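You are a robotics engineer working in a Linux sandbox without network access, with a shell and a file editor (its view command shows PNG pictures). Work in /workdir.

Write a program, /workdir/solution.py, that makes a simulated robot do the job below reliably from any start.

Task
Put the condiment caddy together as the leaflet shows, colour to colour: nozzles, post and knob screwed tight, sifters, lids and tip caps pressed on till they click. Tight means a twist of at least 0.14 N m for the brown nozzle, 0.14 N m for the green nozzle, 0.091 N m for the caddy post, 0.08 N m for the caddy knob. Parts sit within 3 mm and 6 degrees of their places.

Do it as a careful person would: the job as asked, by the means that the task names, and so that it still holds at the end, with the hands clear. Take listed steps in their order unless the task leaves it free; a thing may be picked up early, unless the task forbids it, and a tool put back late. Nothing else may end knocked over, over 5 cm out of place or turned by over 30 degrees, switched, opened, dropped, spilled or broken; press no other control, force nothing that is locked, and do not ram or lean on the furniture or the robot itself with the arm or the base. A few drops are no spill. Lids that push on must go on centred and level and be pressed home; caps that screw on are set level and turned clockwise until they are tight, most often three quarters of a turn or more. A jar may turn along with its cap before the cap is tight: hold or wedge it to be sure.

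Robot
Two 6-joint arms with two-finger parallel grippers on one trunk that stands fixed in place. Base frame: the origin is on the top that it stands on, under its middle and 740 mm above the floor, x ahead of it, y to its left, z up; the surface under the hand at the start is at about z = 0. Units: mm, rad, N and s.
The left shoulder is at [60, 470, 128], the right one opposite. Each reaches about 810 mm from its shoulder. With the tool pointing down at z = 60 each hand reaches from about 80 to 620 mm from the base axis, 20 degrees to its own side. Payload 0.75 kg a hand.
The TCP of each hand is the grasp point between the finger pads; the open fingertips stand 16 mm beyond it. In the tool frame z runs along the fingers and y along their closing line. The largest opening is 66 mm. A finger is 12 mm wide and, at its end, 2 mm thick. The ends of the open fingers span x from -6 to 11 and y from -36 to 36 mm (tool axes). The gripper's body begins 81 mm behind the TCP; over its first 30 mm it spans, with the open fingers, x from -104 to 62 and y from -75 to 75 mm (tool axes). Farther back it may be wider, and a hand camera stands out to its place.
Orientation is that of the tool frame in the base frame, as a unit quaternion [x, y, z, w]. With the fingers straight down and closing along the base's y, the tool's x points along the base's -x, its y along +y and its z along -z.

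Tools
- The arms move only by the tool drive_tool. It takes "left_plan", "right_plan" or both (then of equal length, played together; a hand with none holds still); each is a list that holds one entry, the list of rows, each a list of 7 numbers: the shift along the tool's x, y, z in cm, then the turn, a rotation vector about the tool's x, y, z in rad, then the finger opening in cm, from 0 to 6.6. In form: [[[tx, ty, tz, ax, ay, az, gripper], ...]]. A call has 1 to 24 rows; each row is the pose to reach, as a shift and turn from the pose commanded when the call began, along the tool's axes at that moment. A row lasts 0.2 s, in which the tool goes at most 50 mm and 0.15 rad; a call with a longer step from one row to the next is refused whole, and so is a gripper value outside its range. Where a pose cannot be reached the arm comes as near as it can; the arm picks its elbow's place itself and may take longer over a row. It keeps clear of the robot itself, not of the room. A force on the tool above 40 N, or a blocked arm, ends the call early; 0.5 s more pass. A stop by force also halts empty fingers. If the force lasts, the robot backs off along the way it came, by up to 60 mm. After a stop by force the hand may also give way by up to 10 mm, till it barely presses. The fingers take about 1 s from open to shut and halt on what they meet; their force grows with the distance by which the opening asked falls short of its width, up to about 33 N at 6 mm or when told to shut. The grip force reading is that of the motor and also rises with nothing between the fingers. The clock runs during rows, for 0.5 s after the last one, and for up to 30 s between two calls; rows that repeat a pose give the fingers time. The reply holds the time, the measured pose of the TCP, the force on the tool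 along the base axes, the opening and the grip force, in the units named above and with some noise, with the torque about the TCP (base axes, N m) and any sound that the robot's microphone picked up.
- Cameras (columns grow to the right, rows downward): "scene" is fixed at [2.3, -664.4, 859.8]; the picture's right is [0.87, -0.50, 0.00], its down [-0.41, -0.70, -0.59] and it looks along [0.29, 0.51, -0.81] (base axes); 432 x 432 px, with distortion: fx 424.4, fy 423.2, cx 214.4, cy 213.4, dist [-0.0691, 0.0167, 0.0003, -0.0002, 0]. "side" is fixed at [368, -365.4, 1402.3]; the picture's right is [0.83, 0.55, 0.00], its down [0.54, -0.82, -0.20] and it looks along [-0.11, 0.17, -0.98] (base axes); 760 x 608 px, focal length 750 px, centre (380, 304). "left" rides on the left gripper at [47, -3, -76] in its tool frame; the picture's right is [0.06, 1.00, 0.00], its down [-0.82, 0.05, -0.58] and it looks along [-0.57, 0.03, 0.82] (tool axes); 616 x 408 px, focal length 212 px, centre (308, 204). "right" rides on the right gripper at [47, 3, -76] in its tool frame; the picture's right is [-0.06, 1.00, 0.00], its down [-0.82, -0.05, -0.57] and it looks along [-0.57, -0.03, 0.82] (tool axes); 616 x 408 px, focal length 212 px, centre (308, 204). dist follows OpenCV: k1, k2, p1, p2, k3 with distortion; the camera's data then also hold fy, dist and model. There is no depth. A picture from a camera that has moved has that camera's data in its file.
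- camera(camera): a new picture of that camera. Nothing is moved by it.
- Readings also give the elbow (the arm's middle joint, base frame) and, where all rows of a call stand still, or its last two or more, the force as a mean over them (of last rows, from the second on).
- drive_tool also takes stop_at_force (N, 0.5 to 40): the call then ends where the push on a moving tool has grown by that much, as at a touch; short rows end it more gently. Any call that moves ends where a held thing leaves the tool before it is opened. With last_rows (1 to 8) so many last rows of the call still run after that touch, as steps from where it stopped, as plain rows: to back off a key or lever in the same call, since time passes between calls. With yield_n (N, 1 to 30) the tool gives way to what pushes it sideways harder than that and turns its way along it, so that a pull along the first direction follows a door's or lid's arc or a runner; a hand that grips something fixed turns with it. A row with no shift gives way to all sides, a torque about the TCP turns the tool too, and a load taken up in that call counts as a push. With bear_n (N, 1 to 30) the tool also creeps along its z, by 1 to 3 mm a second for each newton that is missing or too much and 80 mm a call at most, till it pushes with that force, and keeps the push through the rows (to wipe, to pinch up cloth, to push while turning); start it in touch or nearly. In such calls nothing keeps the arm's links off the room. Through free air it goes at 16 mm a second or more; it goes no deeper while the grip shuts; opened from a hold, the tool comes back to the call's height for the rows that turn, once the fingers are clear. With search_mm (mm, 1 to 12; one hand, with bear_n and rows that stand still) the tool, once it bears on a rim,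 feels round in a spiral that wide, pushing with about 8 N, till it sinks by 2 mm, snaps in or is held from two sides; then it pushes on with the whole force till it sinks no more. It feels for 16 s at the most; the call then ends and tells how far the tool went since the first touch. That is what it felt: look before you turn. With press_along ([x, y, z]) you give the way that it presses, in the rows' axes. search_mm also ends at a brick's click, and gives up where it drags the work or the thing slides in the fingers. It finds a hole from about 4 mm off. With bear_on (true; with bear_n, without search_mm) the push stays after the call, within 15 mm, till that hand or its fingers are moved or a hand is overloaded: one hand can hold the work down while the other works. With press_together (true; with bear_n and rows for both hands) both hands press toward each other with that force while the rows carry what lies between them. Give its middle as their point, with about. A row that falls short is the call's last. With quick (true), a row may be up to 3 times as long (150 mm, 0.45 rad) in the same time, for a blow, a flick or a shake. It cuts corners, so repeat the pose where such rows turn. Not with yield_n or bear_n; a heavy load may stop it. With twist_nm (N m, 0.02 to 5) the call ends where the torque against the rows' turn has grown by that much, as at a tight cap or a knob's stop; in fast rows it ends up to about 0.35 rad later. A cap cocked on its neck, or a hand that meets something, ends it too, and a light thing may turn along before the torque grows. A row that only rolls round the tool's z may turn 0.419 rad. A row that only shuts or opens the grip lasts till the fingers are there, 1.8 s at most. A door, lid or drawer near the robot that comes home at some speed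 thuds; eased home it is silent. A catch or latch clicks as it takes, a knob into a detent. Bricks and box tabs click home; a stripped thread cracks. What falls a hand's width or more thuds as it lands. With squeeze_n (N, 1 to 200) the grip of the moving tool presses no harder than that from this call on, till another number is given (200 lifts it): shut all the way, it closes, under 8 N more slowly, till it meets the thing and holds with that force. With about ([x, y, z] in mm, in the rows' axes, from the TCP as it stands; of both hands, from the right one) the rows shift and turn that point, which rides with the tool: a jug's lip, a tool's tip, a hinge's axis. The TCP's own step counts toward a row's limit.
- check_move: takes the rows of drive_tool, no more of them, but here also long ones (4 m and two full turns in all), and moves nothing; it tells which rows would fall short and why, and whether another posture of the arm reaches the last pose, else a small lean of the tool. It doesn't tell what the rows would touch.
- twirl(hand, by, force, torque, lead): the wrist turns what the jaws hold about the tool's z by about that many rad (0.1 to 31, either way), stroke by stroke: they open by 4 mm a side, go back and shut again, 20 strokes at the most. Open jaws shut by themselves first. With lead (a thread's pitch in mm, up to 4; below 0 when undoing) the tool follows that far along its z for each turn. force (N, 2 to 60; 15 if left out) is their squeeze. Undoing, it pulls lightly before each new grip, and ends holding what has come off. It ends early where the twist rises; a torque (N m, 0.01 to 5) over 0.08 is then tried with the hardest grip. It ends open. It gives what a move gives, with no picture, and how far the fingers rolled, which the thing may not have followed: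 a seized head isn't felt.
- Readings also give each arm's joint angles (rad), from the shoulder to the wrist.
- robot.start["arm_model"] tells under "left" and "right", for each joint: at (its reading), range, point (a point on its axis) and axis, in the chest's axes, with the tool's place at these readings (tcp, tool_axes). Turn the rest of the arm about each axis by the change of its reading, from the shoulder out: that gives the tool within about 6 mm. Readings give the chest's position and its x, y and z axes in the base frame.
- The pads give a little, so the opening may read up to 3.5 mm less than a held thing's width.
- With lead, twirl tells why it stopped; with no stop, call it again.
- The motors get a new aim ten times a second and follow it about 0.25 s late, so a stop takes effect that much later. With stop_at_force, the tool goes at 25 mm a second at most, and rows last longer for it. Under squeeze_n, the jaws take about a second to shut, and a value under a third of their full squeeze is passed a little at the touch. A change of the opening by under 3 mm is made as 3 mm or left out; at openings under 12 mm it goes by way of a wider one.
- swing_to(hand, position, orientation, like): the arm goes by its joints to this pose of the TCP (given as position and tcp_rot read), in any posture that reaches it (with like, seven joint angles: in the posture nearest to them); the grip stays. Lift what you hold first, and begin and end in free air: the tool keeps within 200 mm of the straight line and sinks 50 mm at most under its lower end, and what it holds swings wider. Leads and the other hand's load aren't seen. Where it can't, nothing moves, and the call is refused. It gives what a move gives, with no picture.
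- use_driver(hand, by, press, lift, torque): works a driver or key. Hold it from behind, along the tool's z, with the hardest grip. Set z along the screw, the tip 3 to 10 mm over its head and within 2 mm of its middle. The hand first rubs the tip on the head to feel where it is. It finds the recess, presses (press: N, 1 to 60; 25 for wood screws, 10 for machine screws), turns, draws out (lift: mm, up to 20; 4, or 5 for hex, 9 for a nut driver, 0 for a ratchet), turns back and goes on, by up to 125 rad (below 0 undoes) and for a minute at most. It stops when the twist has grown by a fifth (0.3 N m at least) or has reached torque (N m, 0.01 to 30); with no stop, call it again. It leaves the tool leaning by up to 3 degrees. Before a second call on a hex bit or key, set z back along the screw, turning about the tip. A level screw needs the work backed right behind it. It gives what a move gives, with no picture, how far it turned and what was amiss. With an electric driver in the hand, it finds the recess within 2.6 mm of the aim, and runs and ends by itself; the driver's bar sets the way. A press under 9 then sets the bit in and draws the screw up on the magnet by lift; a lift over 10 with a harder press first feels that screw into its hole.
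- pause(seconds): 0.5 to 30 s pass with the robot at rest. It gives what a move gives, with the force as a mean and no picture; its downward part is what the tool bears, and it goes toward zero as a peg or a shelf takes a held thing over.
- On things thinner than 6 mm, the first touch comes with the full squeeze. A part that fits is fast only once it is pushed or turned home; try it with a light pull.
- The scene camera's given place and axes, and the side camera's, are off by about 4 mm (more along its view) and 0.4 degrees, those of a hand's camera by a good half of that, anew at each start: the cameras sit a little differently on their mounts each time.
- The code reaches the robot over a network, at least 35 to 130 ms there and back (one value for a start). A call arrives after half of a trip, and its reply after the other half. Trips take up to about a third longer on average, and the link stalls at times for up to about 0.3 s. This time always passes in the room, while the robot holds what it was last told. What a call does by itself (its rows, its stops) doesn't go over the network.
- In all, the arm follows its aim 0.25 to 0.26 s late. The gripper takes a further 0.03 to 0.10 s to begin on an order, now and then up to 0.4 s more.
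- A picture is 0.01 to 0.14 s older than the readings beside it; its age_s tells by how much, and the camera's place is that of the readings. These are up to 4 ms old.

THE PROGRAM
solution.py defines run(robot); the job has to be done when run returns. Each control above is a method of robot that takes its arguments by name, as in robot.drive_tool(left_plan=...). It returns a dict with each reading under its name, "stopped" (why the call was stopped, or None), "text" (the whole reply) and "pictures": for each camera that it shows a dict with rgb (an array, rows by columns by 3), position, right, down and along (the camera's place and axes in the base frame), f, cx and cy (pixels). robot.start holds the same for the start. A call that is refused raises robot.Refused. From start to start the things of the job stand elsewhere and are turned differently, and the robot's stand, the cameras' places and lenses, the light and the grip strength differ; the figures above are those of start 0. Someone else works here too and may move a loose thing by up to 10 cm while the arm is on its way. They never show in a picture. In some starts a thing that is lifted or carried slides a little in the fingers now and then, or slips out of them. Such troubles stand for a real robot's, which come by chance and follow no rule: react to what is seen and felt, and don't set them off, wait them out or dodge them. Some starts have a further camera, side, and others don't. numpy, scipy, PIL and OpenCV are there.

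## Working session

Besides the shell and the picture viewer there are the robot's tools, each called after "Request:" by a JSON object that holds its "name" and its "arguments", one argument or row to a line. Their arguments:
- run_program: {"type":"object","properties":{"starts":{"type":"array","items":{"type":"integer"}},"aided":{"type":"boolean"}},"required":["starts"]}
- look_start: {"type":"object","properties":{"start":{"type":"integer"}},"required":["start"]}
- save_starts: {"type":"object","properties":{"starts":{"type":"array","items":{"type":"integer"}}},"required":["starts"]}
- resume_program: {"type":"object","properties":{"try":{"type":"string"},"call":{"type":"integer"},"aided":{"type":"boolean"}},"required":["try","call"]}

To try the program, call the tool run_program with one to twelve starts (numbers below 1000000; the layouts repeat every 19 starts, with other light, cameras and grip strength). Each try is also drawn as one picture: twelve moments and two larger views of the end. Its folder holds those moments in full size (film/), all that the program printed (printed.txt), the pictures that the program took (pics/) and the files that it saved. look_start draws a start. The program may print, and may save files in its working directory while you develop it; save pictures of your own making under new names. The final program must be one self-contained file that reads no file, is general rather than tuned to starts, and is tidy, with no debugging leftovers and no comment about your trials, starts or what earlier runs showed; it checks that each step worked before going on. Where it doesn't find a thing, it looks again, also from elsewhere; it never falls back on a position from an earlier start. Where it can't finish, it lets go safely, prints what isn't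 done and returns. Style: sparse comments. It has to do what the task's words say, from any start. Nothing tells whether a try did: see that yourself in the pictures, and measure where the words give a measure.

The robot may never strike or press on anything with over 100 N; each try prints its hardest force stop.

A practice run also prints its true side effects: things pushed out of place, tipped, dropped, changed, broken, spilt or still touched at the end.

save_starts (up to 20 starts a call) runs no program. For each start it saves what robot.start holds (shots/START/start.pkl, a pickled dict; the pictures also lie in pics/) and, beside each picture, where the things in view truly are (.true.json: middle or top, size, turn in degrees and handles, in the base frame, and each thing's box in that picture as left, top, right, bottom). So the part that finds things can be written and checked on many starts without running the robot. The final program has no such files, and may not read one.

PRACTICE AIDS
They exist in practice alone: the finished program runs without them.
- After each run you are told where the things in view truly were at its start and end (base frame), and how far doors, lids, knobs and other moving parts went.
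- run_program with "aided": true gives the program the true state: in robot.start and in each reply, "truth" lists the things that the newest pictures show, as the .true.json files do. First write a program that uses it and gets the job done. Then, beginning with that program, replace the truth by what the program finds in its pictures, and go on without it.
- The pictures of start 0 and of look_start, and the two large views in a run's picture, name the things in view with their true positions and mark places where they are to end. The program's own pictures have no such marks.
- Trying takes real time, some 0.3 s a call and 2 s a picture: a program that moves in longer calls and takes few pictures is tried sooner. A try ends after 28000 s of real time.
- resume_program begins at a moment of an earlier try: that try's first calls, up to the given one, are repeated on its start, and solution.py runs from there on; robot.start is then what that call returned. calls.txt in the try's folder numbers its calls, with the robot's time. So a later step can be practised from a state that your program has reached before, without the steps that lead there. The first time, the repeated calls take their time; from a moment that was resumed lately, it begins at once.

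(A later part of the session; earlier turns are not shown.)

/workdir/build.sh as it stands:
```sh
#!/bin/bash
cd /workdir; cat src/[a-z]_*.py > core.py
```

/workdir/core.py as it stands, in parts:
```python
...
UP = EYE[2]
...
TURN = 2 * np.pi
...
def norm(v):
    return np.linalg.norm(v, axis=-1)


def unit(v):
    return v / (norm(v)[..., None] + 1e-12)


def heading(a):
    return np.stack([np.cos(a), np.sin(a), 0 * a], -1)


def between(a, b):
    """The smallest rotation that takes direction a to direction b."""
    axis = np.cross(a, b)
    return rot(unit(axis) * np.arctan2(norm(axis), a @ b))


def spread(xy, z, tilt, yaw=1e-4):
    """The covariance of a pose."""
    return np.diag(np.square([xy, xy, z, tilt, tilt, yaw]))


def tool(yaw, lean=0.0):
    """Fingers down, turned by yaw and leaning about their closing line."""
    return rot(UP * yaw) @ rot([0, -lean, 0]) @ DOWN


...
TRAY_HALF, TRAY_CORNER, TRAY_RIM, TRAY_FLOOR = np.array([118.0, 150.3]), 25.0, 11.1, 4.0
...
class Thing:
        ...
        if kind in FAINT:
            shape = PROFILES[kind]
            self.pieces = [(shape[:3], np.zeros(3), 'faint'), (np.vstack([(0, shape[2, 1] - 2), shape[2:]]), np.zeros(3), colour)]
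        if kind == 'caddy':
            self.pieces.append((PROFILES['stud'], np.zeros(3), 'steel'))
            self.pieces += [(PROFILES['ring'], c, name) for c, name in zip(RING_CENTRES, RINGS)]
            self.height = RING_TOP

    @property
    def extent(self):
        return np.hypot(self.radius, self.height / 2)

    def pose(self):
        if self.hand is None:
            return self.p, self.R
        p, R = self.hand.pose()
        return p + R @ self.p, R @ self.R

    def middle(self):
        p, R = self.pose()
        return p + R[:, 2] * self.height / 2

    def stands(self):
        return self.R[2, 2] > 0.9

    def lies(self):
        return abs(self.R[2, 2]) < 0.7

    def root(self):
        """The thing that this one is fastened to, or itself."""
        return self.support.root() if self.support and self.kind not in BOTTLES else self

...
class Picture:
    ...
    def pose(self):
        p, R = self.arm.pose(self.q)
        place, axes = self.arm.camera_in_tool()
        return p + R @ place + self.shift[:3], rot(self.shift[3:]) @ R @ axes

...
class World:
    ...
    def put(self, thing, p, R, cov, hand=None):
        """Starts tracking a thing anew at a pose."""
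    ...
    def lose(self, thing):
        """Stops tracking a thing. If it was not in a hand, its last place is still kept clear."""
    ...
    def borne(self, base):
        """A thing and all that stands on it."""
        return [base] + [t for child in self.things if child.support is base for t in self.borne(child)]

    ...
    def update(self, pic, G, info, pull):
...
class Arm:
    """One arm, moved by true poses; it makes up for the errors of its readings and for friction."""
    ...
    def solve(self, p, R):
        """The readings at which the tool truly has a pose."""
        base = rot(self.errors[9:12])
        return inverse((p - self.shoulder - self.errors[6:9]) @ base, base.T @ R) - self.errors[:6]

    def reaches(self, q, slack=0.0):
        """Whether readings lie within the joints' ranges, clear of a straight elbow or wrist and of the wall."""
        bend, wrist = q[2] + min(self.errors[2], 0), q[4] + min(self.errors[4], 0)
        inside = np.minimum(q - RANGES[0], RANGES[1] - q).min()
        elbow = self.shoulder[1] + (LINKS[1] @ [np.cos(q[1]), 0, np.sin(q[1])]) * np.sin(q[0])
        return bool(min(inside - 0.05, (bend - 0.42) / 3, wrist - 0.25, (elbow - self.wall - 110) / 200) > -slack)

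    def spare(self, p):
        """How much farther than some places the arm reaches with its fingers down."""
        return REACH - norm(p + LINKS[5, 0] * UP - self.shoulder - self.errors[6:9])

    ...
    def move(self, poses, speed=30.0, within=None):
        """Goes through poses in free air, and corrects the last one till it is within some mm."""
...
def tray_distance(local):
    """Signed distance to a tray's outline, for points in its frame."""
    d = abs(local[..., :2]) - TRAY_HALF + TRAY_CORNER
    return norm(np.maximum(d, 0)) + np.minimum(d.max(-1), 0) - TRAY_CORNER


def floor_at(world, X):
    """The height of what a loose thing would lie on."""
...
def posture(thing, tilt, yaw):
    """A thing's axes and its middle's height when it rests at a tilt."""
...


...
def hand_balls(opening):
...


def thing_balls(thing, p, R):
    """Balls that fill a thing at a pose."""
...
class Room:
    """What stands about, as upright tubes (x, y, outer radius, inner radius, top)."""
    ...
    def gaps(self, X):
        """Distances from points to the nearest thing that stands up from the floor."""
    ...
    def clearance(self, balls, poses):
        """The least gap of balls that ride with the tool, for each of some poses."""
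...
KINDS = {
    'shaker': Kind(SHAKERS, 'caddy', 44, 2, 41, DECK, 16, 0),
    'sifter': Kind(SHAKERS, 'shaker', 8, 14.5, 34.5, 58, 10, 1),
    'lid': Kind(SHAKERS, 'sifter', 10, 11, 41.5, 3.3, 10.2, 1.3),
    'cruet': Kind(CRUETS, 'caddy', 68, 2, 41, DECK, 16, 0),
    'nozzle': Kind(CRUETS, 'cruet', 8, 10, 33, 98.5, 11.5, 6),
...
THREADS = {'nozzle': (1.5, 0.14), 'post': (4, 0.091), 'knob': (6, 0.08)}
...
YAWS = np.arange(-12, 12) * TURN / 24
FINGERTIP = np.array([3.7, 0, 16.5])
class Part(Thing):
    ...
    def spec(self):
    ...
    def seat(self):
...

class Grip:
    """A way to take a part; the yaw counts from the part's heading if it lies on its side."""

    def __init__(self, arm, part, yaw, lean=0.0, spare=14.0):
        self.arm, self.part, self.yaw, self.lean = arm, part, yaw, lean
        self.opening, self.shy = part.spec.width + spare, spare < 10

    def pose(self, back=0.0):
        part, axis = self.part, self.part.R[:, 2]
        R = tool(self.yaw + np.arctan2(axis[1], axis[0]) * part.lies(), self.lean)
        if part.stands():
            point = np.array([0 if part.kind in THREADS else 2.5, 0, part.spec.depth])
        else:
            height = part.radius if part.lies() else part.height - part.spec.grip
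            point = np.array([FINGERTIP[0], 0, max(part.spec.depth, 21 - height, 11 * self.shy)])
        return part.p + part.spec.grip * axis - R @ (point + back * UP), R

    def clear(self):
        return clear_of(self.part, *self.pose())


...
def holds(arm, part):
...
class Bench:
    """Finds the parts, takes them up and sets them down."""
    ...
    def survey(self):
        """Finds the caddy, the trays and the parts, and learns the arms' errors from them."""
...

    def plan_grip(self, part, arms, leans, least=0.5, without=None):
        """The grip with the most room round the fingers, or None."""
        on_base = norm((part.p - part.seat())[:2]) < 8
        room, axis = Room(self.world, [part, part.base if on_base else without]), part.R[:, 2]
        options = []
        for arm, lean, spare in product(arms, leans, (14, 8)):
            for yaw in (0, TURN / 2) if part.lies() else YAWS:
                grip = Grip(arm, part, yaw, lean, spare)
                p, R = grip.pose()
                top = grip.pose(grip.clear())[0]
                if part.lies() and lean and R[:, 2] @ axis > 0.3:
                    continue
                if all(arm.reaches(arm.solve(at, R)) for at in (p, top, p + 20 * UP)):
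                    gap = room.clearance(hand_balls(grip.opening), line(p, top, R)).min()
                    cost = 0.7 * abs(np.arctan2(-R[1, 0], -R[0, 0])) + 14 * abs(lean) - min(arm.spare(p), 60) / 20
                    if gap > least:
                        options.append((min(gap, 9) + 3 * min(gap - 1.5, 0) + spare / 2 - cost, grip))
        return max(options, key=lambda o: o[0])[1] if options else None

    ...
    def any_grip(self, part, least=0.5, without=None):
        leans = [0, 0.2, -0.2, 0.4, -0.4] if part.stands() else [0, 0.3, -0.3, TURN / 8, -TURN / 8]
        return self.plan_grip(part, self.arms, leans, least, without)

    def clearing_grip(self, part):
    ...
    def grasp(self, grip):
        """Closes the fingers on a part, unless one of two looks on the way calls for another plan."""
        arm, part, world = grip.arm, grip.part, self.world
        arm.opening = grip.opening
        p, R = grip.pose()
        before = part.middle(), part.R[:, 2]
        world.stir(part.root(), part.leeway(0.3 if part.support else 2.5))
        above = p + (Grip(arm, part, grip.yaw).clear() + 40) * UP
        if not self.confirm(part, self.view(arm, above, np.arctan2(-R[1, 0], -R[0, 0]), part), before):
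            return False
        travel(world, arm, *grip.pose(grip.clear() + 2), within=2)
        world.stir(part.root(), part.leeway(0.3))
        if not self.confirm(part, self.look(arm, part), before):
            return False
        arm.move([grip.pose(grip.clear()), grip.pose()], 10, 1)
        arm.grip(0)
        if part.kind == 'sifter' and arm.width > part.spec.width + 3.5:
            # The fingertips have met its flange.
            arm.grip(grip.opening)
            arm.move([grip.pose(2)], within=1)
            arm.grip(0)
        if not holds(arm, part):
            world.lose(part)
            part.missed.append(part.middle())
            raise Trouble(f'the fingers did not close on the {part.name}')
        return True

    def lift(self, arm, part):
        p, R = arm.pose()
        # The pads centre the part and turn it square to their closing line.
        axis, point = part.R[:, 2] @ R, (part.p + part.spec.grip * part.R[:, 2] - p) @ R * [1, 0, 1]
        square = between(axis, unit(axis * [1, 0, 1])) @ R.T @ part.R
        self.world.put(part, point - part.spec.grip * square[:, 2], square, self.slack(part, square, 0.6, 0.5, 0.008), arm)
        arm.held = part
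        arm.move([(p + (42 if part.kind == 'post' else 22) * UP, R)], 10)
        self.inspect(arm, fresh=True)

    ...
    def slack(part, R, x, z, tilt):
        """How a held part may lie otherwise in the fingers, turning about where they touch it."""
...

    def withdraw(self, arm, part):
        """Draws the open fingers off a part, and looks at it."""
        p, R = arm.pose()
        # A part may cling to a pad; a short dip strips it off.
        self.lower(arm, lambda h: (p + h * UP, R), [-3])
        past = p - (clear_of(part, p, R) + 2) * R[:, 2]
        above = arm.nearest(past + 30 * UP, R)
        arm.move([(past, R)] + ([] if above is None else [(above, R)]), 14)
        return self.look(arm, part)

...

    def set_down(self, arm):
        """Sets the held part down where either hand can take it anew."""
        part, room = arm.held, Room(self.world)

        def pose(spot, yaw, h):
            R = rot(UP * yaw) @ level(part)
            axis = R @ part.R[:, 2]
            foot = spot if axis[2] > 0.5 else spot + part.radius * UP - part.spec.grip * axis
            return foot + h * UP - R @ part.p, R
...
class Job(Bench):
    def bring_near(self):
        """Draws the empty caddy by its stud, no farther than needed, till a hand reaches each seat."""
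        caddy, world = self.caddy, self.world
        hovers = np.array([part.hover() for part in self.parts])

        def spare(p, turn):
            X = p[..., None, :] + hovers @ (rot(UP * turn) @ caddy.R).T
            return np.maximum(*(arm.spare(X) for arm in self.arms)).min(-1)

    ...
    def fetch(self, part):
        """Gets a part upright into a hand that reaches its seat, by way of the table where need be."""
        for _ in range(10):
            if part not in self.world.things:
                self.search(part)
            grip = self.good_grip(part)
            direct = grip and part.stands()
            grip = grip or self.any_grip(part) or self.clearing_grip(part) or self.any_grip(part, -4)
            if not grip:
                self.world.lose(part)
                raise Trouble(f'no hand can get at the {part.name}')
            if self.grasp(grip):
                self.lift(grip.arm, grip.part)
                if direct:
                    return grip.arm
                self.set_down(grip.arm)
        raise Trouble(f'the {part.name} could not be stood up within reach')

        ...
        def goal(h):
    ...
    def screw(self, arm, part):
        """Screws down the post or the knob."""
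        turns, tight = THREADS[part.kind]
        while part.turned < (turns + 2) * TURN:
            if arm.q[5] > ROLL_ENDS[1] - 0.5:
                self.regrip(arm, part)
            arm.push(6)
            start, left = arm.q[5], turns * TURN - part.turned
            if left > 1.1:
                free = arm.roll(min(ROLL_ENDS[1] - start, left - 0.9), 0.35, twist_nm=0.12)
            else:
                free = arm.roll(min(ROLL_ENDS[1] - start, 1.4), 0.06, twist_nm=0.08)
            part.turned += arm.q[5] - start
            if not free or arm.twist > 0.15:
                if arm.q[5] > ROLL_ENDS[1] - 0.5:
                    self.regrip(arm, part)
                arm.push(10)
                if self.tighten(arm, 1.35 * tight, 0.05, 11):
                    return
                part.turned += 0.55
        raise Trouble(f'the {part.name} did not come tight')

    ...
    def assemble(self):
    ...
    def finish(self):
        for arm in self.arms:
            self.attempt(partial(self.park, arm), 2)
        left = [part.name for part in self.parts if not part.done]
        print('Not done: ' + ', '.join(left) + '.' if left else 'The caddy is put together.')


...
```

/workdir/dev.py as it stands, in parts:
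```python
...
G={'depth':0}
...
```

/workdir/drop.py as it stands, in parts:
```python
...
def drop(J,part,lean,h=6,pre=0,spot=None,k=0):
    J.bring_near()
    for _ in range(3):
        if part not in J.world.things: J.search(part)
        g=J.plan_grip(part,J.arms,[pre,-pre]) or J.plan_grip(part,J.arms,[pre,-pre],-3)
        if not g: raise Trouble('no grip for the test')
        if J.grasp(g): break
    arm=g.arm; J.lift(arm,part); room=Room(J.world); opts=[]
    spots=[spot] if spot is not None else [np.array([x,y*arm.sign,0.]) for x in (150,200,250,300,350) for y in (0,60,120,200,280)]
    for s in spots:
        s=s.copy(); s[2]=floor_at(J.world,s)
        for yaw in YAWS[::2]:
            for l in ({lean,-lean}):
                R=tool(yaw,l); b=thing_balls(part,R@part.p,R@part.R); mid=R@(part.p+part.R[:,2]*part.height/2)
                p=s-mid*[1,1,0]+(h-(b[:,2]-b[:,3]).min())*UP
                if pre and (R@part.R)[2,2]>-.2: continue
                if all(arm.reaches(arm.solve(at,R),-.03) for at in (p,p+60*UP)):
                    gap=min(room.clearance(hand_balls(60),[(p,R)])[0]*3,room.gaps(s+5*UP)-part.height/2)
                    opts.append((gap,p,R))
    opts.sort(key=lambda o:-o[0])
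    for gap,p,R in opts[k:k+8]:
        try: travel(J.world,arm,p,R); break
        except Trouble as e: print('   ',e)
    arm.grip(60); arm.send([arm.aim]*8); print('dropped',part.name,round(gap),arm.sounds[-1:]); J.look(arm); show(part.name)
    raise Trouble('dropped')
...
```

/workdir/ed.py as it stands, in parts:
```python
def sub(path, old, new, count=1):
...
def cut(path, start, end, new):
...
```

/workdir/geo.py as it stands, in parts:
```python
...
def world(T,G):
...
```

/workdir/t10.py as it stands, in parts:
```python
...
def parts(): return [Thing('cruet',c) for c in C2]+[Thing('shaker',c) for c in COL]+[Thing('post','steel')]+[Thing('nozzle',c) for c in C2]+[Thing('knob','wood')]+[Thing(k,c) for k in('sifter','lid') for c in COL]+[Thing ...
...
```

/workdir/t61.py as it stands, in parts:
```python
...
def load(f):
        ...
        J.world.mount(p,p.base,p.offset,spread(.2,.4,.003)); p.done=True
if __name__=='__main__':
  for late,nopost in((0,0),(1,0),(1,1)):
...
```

```bash
cd /workdir && cp -r src src_v5 && cat ed.py && sed -n 1,400p src/b_vision.py | grep -n "def \|class " && grep -n "def \|class " src/d_find.py && sed -n '/^class World/,$p' src/b_vision.py
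```

```text
def sub(path, old, new, count=1):
    path={'a':'src/a_base.py','b':'src/b_vision.py','c':'src/c_arm.py','d':'src/d_find.py','e':'src/e_plan.py','f':'src/f_bench.py','g':'src/g_job.py'}.get(path,path)
    s=open(path).read(); assert old in s,(path,old); open(path,'w').write(s.replace(old,new,count))
def cut(path, start, end, new):
    path={'a':'src/a_base.py','b':'src/b_vision.py','c':'src/c_arm.py','d':'src/d_find.py','e':'src/e_plan.py','f':'src/f_bench.py','g':'src/g_job.py'}.get(path,path)
    s=open(path).read(); i=s.index(start); j=s.index(end,i) if end else len(s); open(path,'w').write(s[:i]+new+s[j:])
5:class Picture:
8:    def __init__(self, arm, data):
21:    def mask(self):
31:    def balance(self):
50:    def pose(self):
55:    def pixels(self, local):
58:    def project(self, X):
62:    def shows(self, uv):
66:def camera_pose(data):
71:def sample(image, uv, how=cv2.INTER_LINEAR, outside=0.0):
80:class Edges:
83:    def __init__(self, pic, thing, p, R, others, spread):
135:    def match(self, shifts, blur):
139:    def settle(self, shift, prior, origin, blurs):
150:    def search(self, prior):
162:    def quality(self, shift):
172:class World:
178:    def __init__(self, arms):
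183:    def save(self):
186:    def restore(self, saved):
195:    def forget(self, slot, cov):
200:    def put(self, thing, p, R, cov, hand=None):
212:    def mount(self, thing, base, offset, cov):
221:    def lose(self, thing):
230:    def borne(self, base):
234:    def stir(self, base, cov):
241:    def gain(self, pic, thing, p):
248:        def rigid(axes, pivot):
261:    def update(self, pic, G, info, pull):
273:    def pose_in(self, pic, thing):
282:    def fit(self, pic, thing, p, R, prior):
296:    def track(self, pic, thing, least=0.42):
308:    def follow(self, pic, thing):
321:    def begin(self, pic):
325:    def observe(self, pic, focus=None):
333:def carry(lever):
5:def ground(x0, x1, y0, y1, z, step):
10:def band(distance, lo, hi):
15:def correlate(image, kernel):
19:def find_caddy(world, pic, caddy):
73:def find_tray(pics, near, least):
94:def tray_distance(local):
100:def floor_at(world, X):
111:def unexplained(world, pic, colour):
133:def posture(thing, tilt, yaw):
139:def postures(thing, fallen):
145:def flipped(thing, p, R):
149:def resting(thing, R, xy):
159:def outline_scores(pics, maps, thing, R, middles):
189:def holes(pics, thing, p, R):
202:def turned_round(world, pic, thing):
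216:def candidates(world, pics, thing, grid, fallen=False):
class World:
    """The filter. Its state: 18 errors for each arm, 6 for the picture in work, 6 for each thing."""

    ARM = np.diag(np.square([0.05] * 6 + [6] * 3 + [0.006] * 3 + [2.5] * 3 + [0.006] * 3))
    PICTURE = slice(36, 42)

    def __init__(self, arms):
        self.arms, self.things, self.lost = arms, [], set()
        self.P = np.zeros((42, 42))
        self.P[:18, :18] = self.P[18:36, 18:36] = self.ARM

    def save(self):
        return self.P.copy(), [arm.errors.copy() for arm in self.arms], [(t, t.p, t.R) for t in self.things]

    def restore(self, saved):
        P, errors, poses = saved
        self.P[:len(P), :len(P)] = P
        for arm, values in zip(self.arms, errors):
            arm.errors = values
        self.things = [thing for thing, _, _ in poses]
        for thing, p, R in poses:
            thing.p, thing.R = p, R

    def forget(self, slot, cov):
        self.P[slot] = 0
        self.P[:, slot] = 0
        self.P[slot, slot] = cov

    def put(self, thing, p, R, cov, hand=None):
        """Starts tracking a thing anew at a pose."""
        if thing.slot is None:
            thing.slot = slice(len(self.P), len(self.P) + 6)
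            self.P = np.pad(self.P, (0, 6))
        if thing not in self.things:
            self.things.append(thing)
        self.lost.discard(thing)
        thing.support = None
        thing.p, thing.R, thing.hand = np.array(p, float), R, hand
        self.forget(thing.slot, cov)

    def mount(self, thing, base, offset, cov):
        """Starts tracking a thing that stands on another, at an offset in that one's frame."""
        self.put(thing, base.p + base.R @ offset, base.R, cov)
        A = carry(thing.p - base.p)
        self.P[thing.slot] = A @ self.P[base.slot]
        self.P[:, thing.slot] = self.P[:, base.slot] @ A.T
        self.P[thing.slot, thing.slot] += cov
        thing.support = base

    def lose(self, thing):
        """Stops tracking a thing. If it was not in a hand, its last place is still kept clear."""
        if thing in self.things:
            self.things.remove(thing)
        if not thing.hand:
            self.lost.add(thing)
        thing.p, thing.R = thing.pose()
        thing.hand = thing.support = None

    def borne(self, base):
        """A thing and all that stands on it."""
        return [base] + [t for child in self.things if child.support is base for t in self.borne(child)]

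    def stir(self, base, cov):
        """Allows for a thing having moved, together with what it bears."""
        A = np.zeros((len(self.P), 6))
        for thing in self.borne(base):
            A[thing.slot] = carry(thing.p - base.p)
        self.P += A @ cov @ A.T

    def gain(self, pic, thing, p):
        """How the state moves a thing at p against a picture's camera."""
        arm = pic.arm
        tip, R = arm.pose(pic.q)
        eye = pic.pose()[0]
        G = np.zeros((6, len(self.P)))

        def rigid(axes, pivot):
            return np.block([[axes, np.cross(axes.T, p - pivot).T], [0 * EYE, axes]])

        G[:, arm.slot.start + 12:arm.slot.stop] = -rigid(R, eye)
        if thing.hand is None:
            axes, places = arm.joints(pic.q)
            G[:, arm.slot.start:arm.slot.start + 6] = -np.c_[np.cross(axes, p - places), axes].T
            G[:, arm.slot.start + 6:arm.slot.start + 12] = -rigid(EYE, arm.shoulder)
            G[:, self.PICTURE] = -rigid(EYE, eye)
        if thing.slot:
            G[:, thing.slot] = np.eye(6) if thing.hand is None else np.kron(np.eye(2), R)
        return G

    def update(self, pic, G, info, pull):
        PG = self.P @ G.T
        K = PG @ np.linalg.inv(np.eye(len(G)) + info @ G @ PG)
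        step = K @ pull
        self.P -= K @ info @ PG.T
        self.P = (self.P + self.P.T) / 2
        pic.shift += step[self.PICTURE]
        for arm in self.arms:
            arm.errors += step[arm.slot]
        for thing in self.things:
            thing.p, thing.R = thing.p + step[thing.slot][:3], rot(step[thing.slot][3:]) @ thing.R

    def pose_in(self, pic, thing):
        """A thing's pose; one in the camera's own hand keeps its place against that camera."""
        if thing.hand is not pic.arm:
            return thing.pose()
        eye, axes = pic.pose()
        place, mount = pic.arm.camera_in_tool()
        R = axes @ mount.T
        return eye + R @ (thing.p - place), R @ thing.R

    def fit(self, pic, thing, p, R, prior):
        """Fits a thing to a picture: quality, number of edge points, shift, information and pull."""
        others = [t for t in self.things if t is not thing and t.pieces]
        edges = Edges(pic, thing, p, R, others, prior)
        if edges.count < 10:
            return None
        first = edges.search(prior)
        edges = Edges(pic, thing, p + first[:3], rot(first[3:]) @ R, others, 0 * prior)
        if edges.count < 10:
            return None
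        shift, info, pull = edges.settle(np.zeros(6), prior, -first, (0.9, 0.7, 0.6, 0.6))
        floor = np.linalg.inv(np.eye(6) + info @ spread(0.12, 0.2, 0.12 / thing.extent, 0.12 / thing.extent))
        return *edges.quality(shift), first + shift, floor @ info, floor @ (pull + info @ first)

    def track(self, pic, thing, least=0.42):
        """Updates the state from one thing; gives how well it was seen, or None if it is not in view."""
        p, R = self.pose_in(pic, thing)
        G = self.gain(pic, thing, p)
        fit = self.fit(pic, thing, p, R, G @ self.P @ G.T)
        if fit is None:
            return None
        quality, count, _, info, pull = fit
        if quality > least + 1.5 / count:
            self.update(pic, G, info, pull)
        return quality if count >= 12 else None

    def follow(self, pic, thing):
        """Tracks a thing, and where it shows poorly, allows for it having been nudged."""
        quality = self.track(pic, thing)
        if quality is None or quality > 0.45:
            return quality
        saved, place, root = self.save(), thing.p, thing.root()
        self.stir(root, root.leeway(2 if root.support else 5))
        again = self.track(pic, thing, max(quality + 0.08, 0.45))
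        if (thing.p != place).any():
            return again
        self.restore(saved)
        return quality

    def begin(self, pic):
        pic.shift[:] = 0
        self.forget(self.PICTURE, spread(0.35, 0.35, 0.0018, 0.0018))

    def observe(self, pic, focus=None):
        """Tracks all things in a picture, the large ones first."""
        self.begin(pic)
        things = [t for t in self.things if not t.hand]
        things.sort(key=lambda t: (t.kind != 'caddy', t.kind != 'tray', np.trace(self.P[t.slot, t.slot])))
        return {t: (self.follow if t is focus or t.kind == 'caddy' else self.track)(pic, t) for t in things}


def carry(lever):
    """How a small rigid motion shows at a point that is a lever away."""
    return np.block([[EYE, np.cross(EYE, lever).T], [0 * EYE, EYE]])
```

```bash
cd /workdir && cat > t62.py <<'E'
from t61 import *
import shutil
best={}
for f in sorted(glob.glob('runs/*/ck/*survey.ck')):
    best[int(f.split('start')[1].split('/')[0])%19]=f
for k,f in sorted(best.items()):
    if k!=12:
        try: J=load(f)
        except Exception as e: print(k,f,e); continue
        shutil.copy(f,f'sv_{k}.ck')
    J=load(f'sv_{k}.ck'); W=J.world
    tr=[t for t in W.things if t.kind=='tray']; P=[t for t in J.parts if t in W.things]
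    rad=lambda t:12 if t.kind=='post' else t.radius
    g=sorted(norm((a.middle()-b.middle())[:2])-rad(a)-rad(b) for i,a in enumerate(P) for b in P[:i])
    rim=sorted(min(-tray_distance((t.middle()-r.p)@r.R) for r in tr if norm(t.p-r.p)<190 and tray_distance((t.middle()-r.p)@r.R)<0)-rad(t) for t in P)
    print(k,len(P),J.caddy.p[:2].round(),[(t.p-J.caddy.p)[:2].round().tolist()+[round(np.degrees(np.arctan2(t.R[1,0],t.R[0,0])))] for t in tr],'gaps',np.round(g[:3]),'rim',np.round(rim[:3]),'left',sum(t.p[1]>J.caddy.p[1] for t in P),'post',(J.parts[-2].p-J.caddy.p)[:2].round())
E
OMP_NUM_THREADS=1 python3 t62.py
```

```text
0 20 [ 358. -137.] [[-14.0, 273.0, 0], [-13.0, -278.0, 0]] gaps [25. 28. 28.] rim [ 7. 12. 12.] left 10 post [  60. -173.]
1 20 [254.  47.] [[43.0, 287.0, 0], [46.0, -263.0, 0]] gaps [22. 25. 26.] rim [ 8. 13. 21.] left 10 post [ 120. -158.]
2 20 [ 335. -147.] [[19.0, 286.0, 0], [19.0, -264.0, 0]] gaps [20. 23. 26.] rim [5. 8. 9.] left 10 post [  92. -160.]
3 20 [ 334. -142.] [[14.0, 274.0, 0], [11.0, -276.0, 0]] gaps [17. 25. 28.] rim [ 5.  5. 10.] left 10 post [  86. -172.]
4 20 [ 330. -125.] [[13.0, 262.0, 0], [14.0, -287.0, 0]] gaps [22. 24. 25.] rim [10. 23. 23.] left 10 post [  88. -183.]
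5 19 [365.  -5.] [[-14.0, 287.0, 0], [-14.0, -263.0, 0]] gaps [13. 25. 28.] rim [ 7.  7. 23.] left 9 post [  60. -158.]
6 20 [346.   1.] [[4.0, 282.0, 0], [1.0, -268.0, 0]] gaps [24. 28. 28.] rim [ 6. 13. 16.] left 10 post [  76. -164.]
7 20 [296.  58.] [[4.0, 278.0, 0], [4.0, -273.0, 0]] gaps [13. 19. 19.] rim [ 4.  7. 11.] left 10 post [  78. -168.]
8 20 [ 336. -145.] [[9.0, 280.0, 0], [13.0, -270.0, 0]] gaps [19. 28. 28.] rim [22. 23. 23.] left 10 post [  86. -165.]
9 20 [ 319. -146.] [[34.0, 283.0, 0], [35.0, -267.0, 0]] gaps [15. 27. 29.] rim [ 9. 11. 21.] left 10 post [ 108. -162.]
10 20 [292.   4.] [[61.0, 278.0, -1], [56.0, -272.0, 0]] gaps [23. 24. 24.] rim [15. 16. 23.] left 10 post [ 130. -168.]
11 20 [352.  55.] [[-3.0, 282.0, 0], [-4.0, -265.0, 0]] gaps [24. 28. 28.] rim [18. 22. 23.] left 10 post [  69. -160.]
12 20 [ 343. -149.] [[9.0, 283.0, 0], [11.0, -268.0, 0]] gaps [14. 21. 29.] rim [ 6.  8. 16.] left 10 post [  81. -166.]
13 20 [ 372. -152.] [[-21.0, 283.0, 0], [-24.0, -267.0, 0]] gaps [18. 18. 28.] rim [14. 14. 16.] left 10 post [  51. -162.]
14 20 [287.  74.] [[11.0, 263.0, 0], [11.0, -288.0, 0]] gaps [26. 28. 28.] rim [19. 23. 23.] left 10 post [  85. -183.]
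15 20 [ 316. -144.] [[29.0, 278.0, 0], [29.0, -272.0, 0]] gaps [16. 27. 28.] rim [ 7. 11. 15.] left 10 post [ 103. -166.]
16 20 [307.  61.] [[-9.0, 276.0, 0], [-10.0, -274.0, 0]] gaps [20. 22. 23.] rim [ 6. 23. 23.] left 10 post [  64. -170.]
17 20 [371.   5.] [[-13.0, 276.0, 0], [-17.0, -274.0, 0]] gaps [28. 28. 28.] rim [ 6.  9. 11.] left 10 post [  58. -170.]
18 20 [ 339. -134.] [[14.0, 268.0, 0], [13.0, -282.0, 0]] gaps [20. 21. 23.] rim [ 5. 12. 13.] left 10 post [  87. -177.]
```

```bash
cd /workdir && cat > t63.py <<'E'
from t61 import *
im=np.full((700,1300,3),255,np.uint8); from collections import Counter; C=Counter()
for k in range(19):
    J=load(f'sv_{k}.ck'); tr=[t for t in J.world.things if t.kind=='tray']
    for t in J.parts:
        if t not in J.world.things: continue
        i=int(t.p[1]<J.caddy.p[1]); d=t.middle()-tr[i].p; C[t.name,i]+=1
        col={'shaker':(0,0,255),'cruet':(0,160,0),'lid':(255,0,0),'sifter':(120,120,120),'nozzle':(0,160,255),'tip cap':(255,0,255),'post':(0,0,0),'knob':(160,160,0)}[t.kind]
        cv2.circle(im,(int(330+640*i-2*d[1]),int(350-2*d[0])),9 if t.lies() else 4,col,-1)
for i in(0,1): cv2.rectangle(im,(30+640*i,114),(630+640*i,586),(0,0,0))
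cv2.imwrite('v/a.png',im); print(sorted(C.items()))
E
OMP_NUM_THREADS=1 python3 t63.py
```

```text
[(('blue lid', 0), 19), (('blue shaker', 0), 19), (('blue sifter', 1), 19), (('brown cruet', 1), 19), (('brown nozzle', 0), 18), (('brown tip cap', 1), 19), (('green cruet', 0), 19), (('green nozzle', 1), 19), (('green tip cap', 0), 19), (('grey lid', 1), 19), (('grey shaker', 1), 19), (('grey sifter', 0), 19), (('knob', 0), 19), (('post', 1), 19), (('red lid', 1), 19), (('red shaker', 0), 19), (('red sifter', 1), 19), (('yellow lid', 0), 19), (('yellow shaker', 1), 19), (('yellow sifter', 0), 19)]
```

View /workdir/v/a.png

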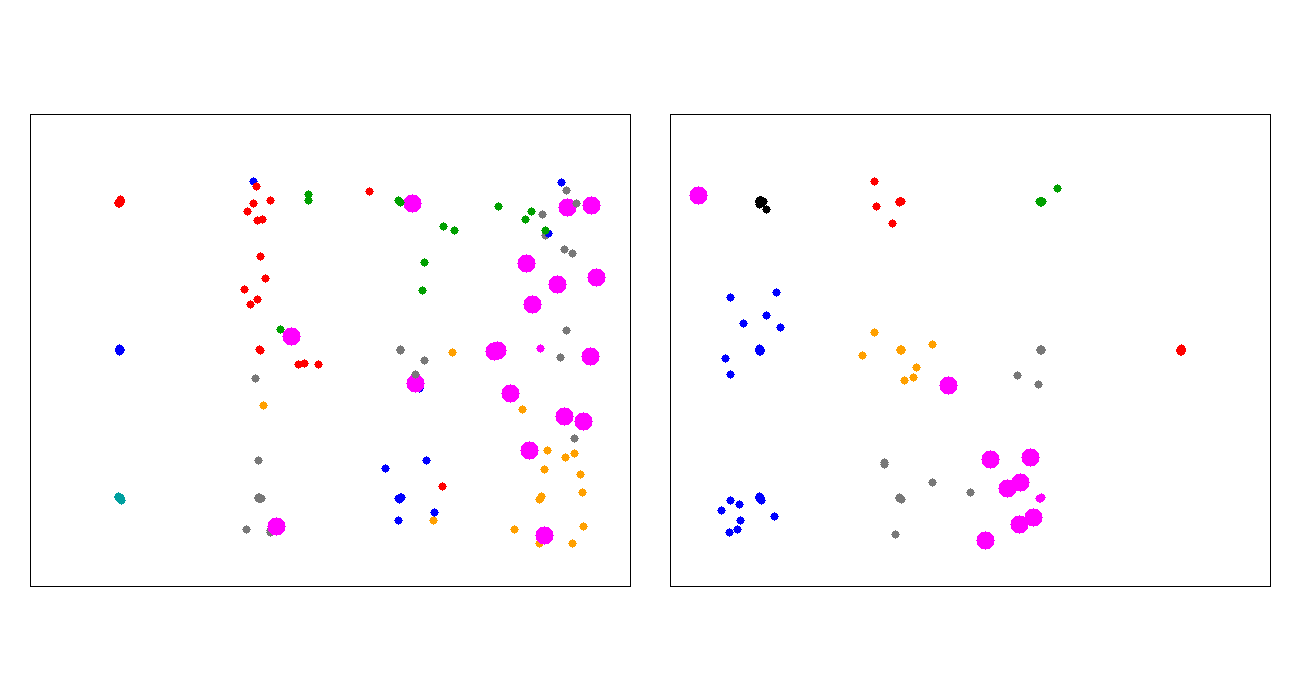

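```bash
cd /workdir && cat > dry.py <<'E'
# dry run of the planner with a perfect arm and perfect sight
import sys,os; from t61 import *
from core import *
import core
S={}
def lead(a,q,ways=0): return np.array(q,float)
def send(a,aims,**k):
    aims=np.array(aims); S['calls']+=1; W=S['J'].world
    if len(aims)>1 or abs(aims[0]-a.q).max()>.01:
        P=[a.pose(q) for q in aims]; f=S.get('focus'); room=Room(W,W.borne(f.root())+[f.base] if f else [])
        B=hand_balls(max(a.opening,a.width))
        if a.held and a.held.hand: 
            L=thing_balls(a.held,a.held.p,a.held.R); hi=[x for x in P if (x[0]+x[1]@a.held.p)[2]>45 and norm((x[0]+x[1]@a.held.p-a.held.seat())[:2])>10 and norm((x[0]-P[0][0])[:2])>10]
            if hi: 
                g=room.clearance(L,hi).min()
                if g<-1: S['hits'].append((round(g,1),'load',a.held.name))
        g=room.clearance(B,P).min()
        if g<-1: S['hits'].append((round(g,1),a.side,f and f.name,S['step']))
        bad=[q for q in aims if not a.reaches(q,.06)]
        if bad: S['hits'].append(('reach',a.side,f and f.name,S['step']))
    a.q=a.aim=aims[-1]; return not k.get('twist_nm',0)==.08
def grip(a,o):
    a.opening=float(np.clip(o,0,66)); a.width=a.opening
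    if o==0:
        f=S['focus']; a.width=5 if f is None else f.height-.5 if abs(f.pose()[1][:,2]@a.pose()[1][:,1])>.7 else f.spec.width
Arm.lead=lead; Arm.send=send; Arm.grip=grip; Arm.learn=lambda *a:None; Arm.push=lambda *a:None; Arm.clicked=lambda a:True
def look(J,arm,focus=None): J.picture=None; return {t:1. for t in J.world.things}
Bench.look=look; Bench.inspect=lambda J,arm,focus=None,fresh=False:look(J,arm)
core.turned_round=lambda *a:False
def lower(J,arm,goal,heights):
    h=-3 if len(heights)==1 else arm.held.spec.rest if arm.held and S['step']=='insert' else 0
    if len(heights)>1: arm.move([goal(h)],4)
    return h
Bench.lower=lower; Job.tighten=lambda *a:True
def search(J,part): J.world.put(part,part.p,part.R,spread(1,1,.01))
Bench.search=search
def wrap(cls,n,foc):
    f=getattr(cls,n)
    def g(J,*a,**k):
        old=S.get('step'); S['step']=n
        if foc: S['focus']=foc(*a)
        if n=='grasp': S['ev'].append(f'{a[0].part.name}'+('/end' if abs(a[0].part.R[:,2]@a[0].pose()[1][:,1])>.7 else '')+(f'/{a[0].lean:.1f}' if a[0].lean else ''))
        try: return f(J,*a,**k)
        finally: S['step']=old
    setattr(cls,n,g)
wrap(Bench,'grasp',lambda g:g.part); wrap(Bench,'set_down',None); wrap(Job,'insert',None); wrap(Bench,'withdraw',None); wrap(Job,'bring_near',None)
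def scatter(J,rng,names,far=False):
    W=J.world; tr=[t for t in W.things if t.kind=='tray']
    for t in J.parts:
        if t.name not in names: continue
        home=t.p if t.p is not None else tr[0].p; r=min(tr,key=lambda r:norm(r.p-home))
        if t in W.things: W.things.remove(t)
        for _ in range(3000):
            R,lift=posture(t,90 if t.kind=='tip cap' and not(far and t.stands()) else 0,rng.uniform(0,TURN))
            m=home*[1,1,0]+rng.uniform(30,100)*heading(np.array(rng.uniform(0,TURN))) if far else r.p+rng.uniform(-1,1,3)*[*TRAY_HALF,0]
            if not far and (-tray_distance((m-r.p)@r.R)<t.radius+4 or abs(m[1]-J.caddy.p[1])>330): continue
            room=Room(W); m[2]=floor_at(W,m); ends=m+np.outer([-.5,0,.5],R[:,2]*[1,1,0])*(t.height-t.radius)
            if m[2]>TRAY_FLOOR+.5 or room.gaps(ends+5*UP).min()<t.radius-1 or max(a.spare(m+30*UP) for a in J.arms)<10: continue
            room.trays=[]
            if room.gaps(m+5*UP)<t.radius+12: continue
            break
        m[2]+=lift; W.put(t,m-R[:,2]*t.height/2,R,spread(1,1,.01))
def dry(k,seed=None,mode='s'):
    J=load(f'sv_{k}.ck'); S.update(J=J,calls=0,hits=[],ev=[],step=None,focus=None); rng=np.random.default_rng(seed or 0)
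    for a in J.arms: a.aim=a.q; a.force=np.zeros(3); a.twist=0
    scatter(J,rng,[t.name for t in J.parts if t not in J.world.things])
    if seed and mode=='s': scatter(J,rng,[t.name for t in J.parts if t.kind=='tip cap' or t.kind!='post' and rng.random()<.4])
    J.survey=lambda:None; out=[]; core.print=lambda s:out.append(s)
    if seed and mode=='m':
        inst=J.install; moved=set()
        def install(part):
            if part not in moved and part.kind!='post' and rng.random()<.5: scatter(J,rng,[part.name],True)
            moved.add(part); return inst(part)
        J.install=install
    J.assemble(); J.finish()
    return J,out
if __name__=='__main__':
    from collections import Counter
    for a in sys.argv[2:]:
        k,seed=(int(a)%19,int(a) if int(a)>18 else None); t0=time.time()
        J,out=dry(k,seed,sys.argv[1]); C=Counter(e.split('/')[0] for e in S['ev'])
        odd=[e for e in S['ev'] if '/end' in e or C[e.split('/')[0]]>(3 if 'cap' in e else 2)]
        H={}
        for h in S['hits']: H[h[1:]]=h[0] if h[0]=='reach' or H.get(h[1:])=='reach' else min(h[0],H.get(h[1:],0))
        print(a,'grasps',len(S['ev']),dict(Counter(o for o in out if 'put together' not in o)) or '',odd or '',[(v if v=='reach' else float(v),*k) for k,v in H.items()] or '',f'{time.time()-t0:.0f}s',flush=True)
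E
export OMP_NUM_THREADS=1; (python3 dry.py s 0 1 2 3 4 5 6 7 8 9 > v/d1.txt 2>&1 &  python3 dry.py s 10 11 12 13 14 15 16 17 18 > v/d2.txt 2>&1; wait); cat v/d1.txt v/d2.txt | cut -c1-420
```

```text
0 grasps 28    8s
1 grasps 26    8s
2 grasps 30    8s
3 grasps 29    8s
4 grasps 29    7s
5 grasps 26   [(-4.3, 'right', None, 'bring_near')] 7s
6 grasps 25   [(-4.5, 'left', None, 'bring_near')] 6s
7 grasps 32 {'Setback: the left hand cannot look from there.': 5, 'Not done: green tip cap.': 1} ['green tip cap', 'green tip cap/-0.8', 'green tip cap/-0.8', 'green tip cap/-0.8', 'green tip cap/-0.8', 'green tip cap/-0.8'] [(-2.4, 'left', 'green tip cap', 'grasp')] 6s
8 grasps 30    7s
9 grasps 30    7s
10 grasps 27    7s
11 grasps 33 {'Setback: no clear way for the left arm.': 2} ['green tip cap', 'green tip cap/0.8', 'green tip cap/0.8', 'green tip cap/0.8', 'green tip cap'] [(-4.3, 'left', None, 'bring_near')] 10s
12 grasps 28 {'Setback: no hand can get at the brown tip cap.': 5, 'Not done: brown tip cap.': 1}   7s
13 grasps 31    8s
14 grasps 31 {'Setback: no clear way for the left arm.': 5, 'Not done: green tip cap.': 1} ['green tip cap', 'green tip cap/0.8', 'green tip cap/0.8', 'green tip cap/0.8', 'green tip cap/0.8', 'green tip cap/0.8']  9s
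15 grasps 31    8s
16 grasps 28    7s
17 grasps 26   [(-4.4, 'left', None, 'bring_near')] 6s
18 grasps 30    8s
```

```bash
cd /workdir && python3 - <<'E'
from ed import *
sub('f','''    @property
    def spec(self):
        if self.kind == 'sifter' and''','''    @property
    def endwise(self):
        return KINDS[self.kind]._replace(grip=self.height / 2, width=self.height - 0.5)

    @property
    def spec(self):
        if self.hand and abs(self.R[1, 2]) > 0.7:
            return self.endwise
        if self.kind == 'sifter' and''')
cut('f','class Grip:','    def clear(self):','''class Grip:
    """A way to take a part; the yaw counts from the part's heading if it lies on its side."""

    def __init__(self, arm, part, yaw, lean=0.0, spare=14.0):
        self.arm, self.part, self.yaw, self.lean = arm, part, yaw, lean
        self.endwise = part.lies() and abs(np.sin(yaw)) > 0.7
        self.spec = part.endwise if self.endwise else part.spec
        self.opening, self.shy = self.spec.width + spare, spare < 10

    def pose(self, back=0.0):
        part, spec, axis = self.part, self.spec, self.part.R[:, 2]
        R = tool(self.yaw + np.arctan2(axis[1], axis[0]) * part.lies(), self.lean)
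        if part.stands():
            point = np.array([0 if part.kind in THREADS else 2.5, 0, spec.depth])
        else:
            height = part.radius if part.lies() else part.height - spec.grip
            point = np.array([FINGERTIP[0], 0, max(spec.depth, 21 - height, 11 * self.shy)])
        return part.p + spec.grip * axis - R @ (point + back * UP), R

''')
sub('f','''            for yaw in (0, TURN / 2) if part.lies() else YAWS:
                grip = Grip(arm, part, yaw, lean, spare)
''','''            for yaw in YAWS[::6 if ends else 12] if part.lies() else YAWS:
                grip = Grip(arm, part, yaw, lean, spare)
''')
sub('f','def plan_grip(self, part, arms, leans, least=0.5, without=None):','def plan_grip(self, part, arms, leans, least=0.5, without=None, ends=False):')
sub('f','''        return self.plan_grip(part, self.arms, leans, least, without)
''','''        return self.plan_grip(part, self.arms, leans, least, without, part.kind == 'tip cap')
''')
sub('f','''        if part.kind == 'sifter' and arm.width > part.spec.width + 3.5:''','''        if part.kind == 'sifter' and arm.width > grip.spec.width + 3.5:''')
sub('f','''        if not holds(arm, part):
            world.lose(part)
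            part.missed''','''        if abs(arm.width - grip.spec.width) > 3.5:
            world.lose(part)
            part.missed''')
cut('f','    def lift(self','        arm.held = part','''    def lift(self, grip):
        arm, part, height = grip.arm, grip.part, grip.spec.grip
        p, R = arm.pose()
        # The pads centre the part and turn it square to their faces.
        axis, point = part.R[:, 2] @ R, (part.p + height * part.R[:, 2] - p) @ R * [1, 0, 1]
        square = between(axis, unit(axis * ([0, 1, 0] if grip.endwise else [1, 0, 1]))) @ R.T @ part.R
        self.world.put(part, point - height * square[:, 2], square, self.slack(part, square, 0.6, 0.5, 0.008), arm)
''')
sub('g','self.lift(grip.arm, grip.part)','self.lift(grip)')
E
sed -i 's/J.lift(arm,part)/J.lift(g)/' drop.py; ./build.sh; cat > t64.py <<'E'
from dry import *
import traceback
k=int(sys.argv[2]); 
def tr(cls,n):
    f=getattr(cls,n)
    def g(J,*a,**kw):
        try: r=f(J,*a,**kw)
        except Trouble as e:
            if n in('grasp','set_down','insert'):
                print('  TROUBLE',n,e,[f'{x.name}:{x.lineno}' for x in traceback.extract_tb(e.__traceback__) if 'core' in x.filename],[(a.pose()[0].round(),a.q.round(2)) for a in J.busy])
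            raise
        finally:
            if n=='grasp' and sys.argv[3] in a[0].part.name: G=a[0]; print(G.arm.side,G.part.name,G.part.middle().round(),G.part.R[:,2].round(2),'yaw',round(G.yaw,2),'lean',round(G.lean,2),G.opening,'q',G.arm.solve(*G.pose()).round(2))
        return r
    setattr(cls,n,g)
for c,n in((Bench,'grasp'),(Bench,'set_down'),(Job,'insert')): tr(c,n)
J,out=dry(k%19,k if k>18 else None,sys.argv[1]); print(out,S['hits'][:5],'caddy',J.caddy.p.round())
E
export OMP_NUM_THREADS=1; for a in "12 brown" "7 cap" "14 cap" "11 cap"; do echo == $a; python3 t64.py s $a | uniq | cut -c1-260 | head -12; done
```

```text
== 12 brown
right brown cruet [ 428. -452.   59.] [-0.  0.  1.] yaw 0.0 lean 0 55 q [0.04 0.16 1.91 0.04 1.1  0.04]
right brown nozzle [292.  26.  22.] [0. 0. 1.] yaw 0.0 lean 0 47 q [1.12 0.8  1.01 0.03 1.35 1.13]
right brown tip cap [ 431. -281.   13.] [ 1. -0.  0.] yaw -1.57 lean 0 38.5 q [0.45 0.36 1.78 0.04 1.02 2.03]
  TROUBLE grasp no clear way for the right arm ['grasp:1515', 'view:1342', 'travel:1208'] [(array([116., -76.,  68.]), array([ 1.42,  0.25,  1.79,  0.03,  1.12, -1.98]))]
right brown tip cap [120. -75.   9.] [ 0.26 -0.97  0.  ] yaw 0.0 lean -0.79 31.5 q [1.18 0.18 2.42 1.88 0.47 0.77]
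  TROUBLE grasp no clear way for the right arm ['grasp:1515', 'view:1342', 'travel:1208'] [(array([116., -76., 128.]), array([ 1.42,  0.18,  1.68,  0.03,  1.3 , -1.98]))]
right brown tip cap [120. -75.   9.] [ 0.26 -0.97  0.  ] yaw 0.0 lean -0.79 31.5 q [1.18 0.18 2.42 1.88 0.47 0.77]
  TROUBLE grasp no clear way for the right arm ['grasp:1515', 'view:1342', 'travel:1208'] [(array([116., -76., 188.]), array([ 1.42,  0.14,  1.53,  0.03,  1.49, -1.98]))]
right brown tip cap [120. -75.   9.] [ 0.26 -0.97  0.  ] yaw 0.0 lean -0.79 31.5 q [1.18 0.18 2.42 1.88 0.47 0.77]
  TROUBLE grasp no clear way for the right arm ['grasp:1515', 'view:1342', 'travel:1208'] [(array([116., -76., 248.]), array([ 1.42,  0.14,  1.33,  0.03,  1.69, -1.98]))]
right brown tip cap [120. -75.   9.] [ 0.26 -0.97  0.  ] yaw 0.0 lean -0.79 31.5 q [1.18 0.18 2.42 1.88 0.47 0.77]
  TROUBLE grasp no clear way for the right arm ['grasp:1515', 'view:1342', 'travel:1208'] [(array([116., -76., 308.]), array([ 1.42,  0.19,  1.06,  0.03,  1.91, -1.98]))]
== 7 cap
left green tip cap [297. 205.  13.] [-0.65  0.76 -0.  ] yaw -3.14 lean 0 25.5 q [-0.82  0.2   2.03 -0.05  0.9  -0.07]
  TROUBLE grasp the left hand cannot look from there ['grasp:1515', 'view:1341'] [(array([120., 101.,  68.]), array([-1.39,  0.17,  1.91, -0.05,  1.06,  0.07]))]
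left green tip cap [120. 103.   9.] [-0.  1.  0.] yaw 0.0 lean -0.79 31.5 q [-1.28  0.08  2.59 -2.61  0.34 -0.46]
  TROUBLE grasp the left hand cannot look from there ['grasp:1515', 'view:1341'] [(array([120., 101., 128.]), array([-1.39,  0.09,  1.8 , -0.05,  1.25,  0.07]))]
left green tip cap [120. 103.   9.] [-0.  1.  0.] yaw 0.0 lean -0.79 31.5 q [-1.28  0.08  2.59 -2.61  0.34 -0.46]
  TROUBLE grasp the left hand cannot look from there ['grasp:1515', 'view:1341'] [(array([120., 101., 188.]), array([-1.39,  0.05,  1.65, -0.05,  1.44,  0.07]))]
left green tip cap [120. 103.   9.] [-0.  1.  0.] yaw 0.0 lean -0.79 31.5 q [-1.28  0.08  2.59 -2.61  0.34 -0.46]
  TROUBLE grasp the left hand cannot look from there ['grasp:1515', 'view:1341'] [(array([120., 101., 248.]), array([-1.39,  0.04,  1.45, -0.05,  1.64,  0.07]))]
left green tip cap [120. 103.   9.] [-0.  1.  0.] yaw 0.0 lean -0.79 31.5 q [-1.28  0.08  2.59 -2.61  0.34 -0.46]
  TROUBLE grasp the left hand cannot look from there ['grasp:1515', 'view:1341'] [(array([120., 101., 308.]), array([-1.39,  0.08,  1.2 , -0.05,  1.85,  0.07]))]
left green tip cap [120. 103.   9.] [-0.  1.  0.] yaw 0.0 lean -0.79 31.5 q [-1.28  0.08  2.59 -2.61  0.34 -0.46]
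right brown tip cap [ 282. -204.   13.] [0.47 0.88 0.  ] yaw -1.57 lean 0 38.5 q [0.85 0.18 2.07 0.05 0.9  1.34]
== 14 cap
left green tip cap [247. 237.  13.] [ 0.18 -0.98  0.  ] yaw 1.57 lean 0 38.5 q [-0.89  0.06  2.24 -0.    0.82 -1.07]
left green tip cap [195. -30.   9.] [-0.71  0.71  0.  ] yaw -3.14 lean 0.79 31.5 q [-1.49  0.46  1.9   1.3   0.48 -1.82]
left green tip cap [135.  60.  12.] [0. 0. 1.] yaw 0.0 lean 0 31.5 q [-1.38  0.39  1.77 -0.    0.97 -1.39]
right brown tip cap [ 223. -249.   17.] [ 0. -0.  1.] yaw 0.0 lean 0 31.5 q [ 0.94 -0.01  2.33 -0.05  0.8   0.94]
left brown tip cap [150. -15.  12.] [0. 0. 1.] yaw 0.0 lean 0 31.5 q [-1.38  0.61  1.38 -0.    1.14 -1.38]
['The caddy is put together.'] [] caddy [287.  74.  -0.]
== 11 cap
left green tip cap [327. 246.  13.] [ 0.94 -0.35  0.  ] yaw 0.0 lean 0 31.5 q [-0.68  0.2   2.03 -0.05  0.89 -0.39]
  TROUBLE grasp no clear way for the left arm ['grasp:1515', 'view:1342', 'travel:1208'] [(array([163.,  33.,  68.]), array([-1.33,  0.41,  1.55, -0.05,  1.17,  2.79]))]
left green tip cap [165.  29.   9.] [-0.5   0.87  0.  ] yaw -3.14 lean 0.79 31.5 q [-1.46  0.27  2.23  1.83  0.3  -2.26]
  TROUBLE grasp no clear way for the left arm ['grasp:1515', 'view:1342', 'travel:1208'] [(array([163.,  33., 128.]), array([-1.33,  0.35,  1.44, -0.05,  1.35,  2.79]))]
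left green tip cap [165.  29.   9.] [-0.5   0.87  0.  ] yaw -3.14 lean 0.79 31.5 q [-1.46  0.27  2.23  1.83  0.3  -2.26]
left green tip cap [165.  30.  12.] [0. 0. 1.] yaw 0.0 lean 0 31.5 q [-1.32  0.49  1.59 -0.05  1.05 -1.39]
right brown tip cap [ 294. -241.   13.] [0.73 0.68 0.  ] yaw 0.0 lean 0 31.5 q [ 0.78  0.15  2.12 -0.04  0.86  0.01]
right brown tip cap [164.  31.   9.] [ 0.26 -0.97  0.  ] yaw -3.14 lean 0.79 31.5 q [ 1.2   0.43  1.95  1.36  0.44 -1.87]
left brown tip cap [165. -15.  12.] [0. 0. 1.] yaw 0.0 lean 0 31.5 q [-1.34  0.62  1.36 -0.05  1.15 -1.41]
['Setback: no clear way for the left arm.', 'Setback: no clear way for the left arm.', 'The caddy is put together.'] [(np.float64(-4.3), 'left', None, 'bring_near'), (np.float64(-3.6), 'left', None, 'bring_near')] caddy [348.  70.  -0.]
```

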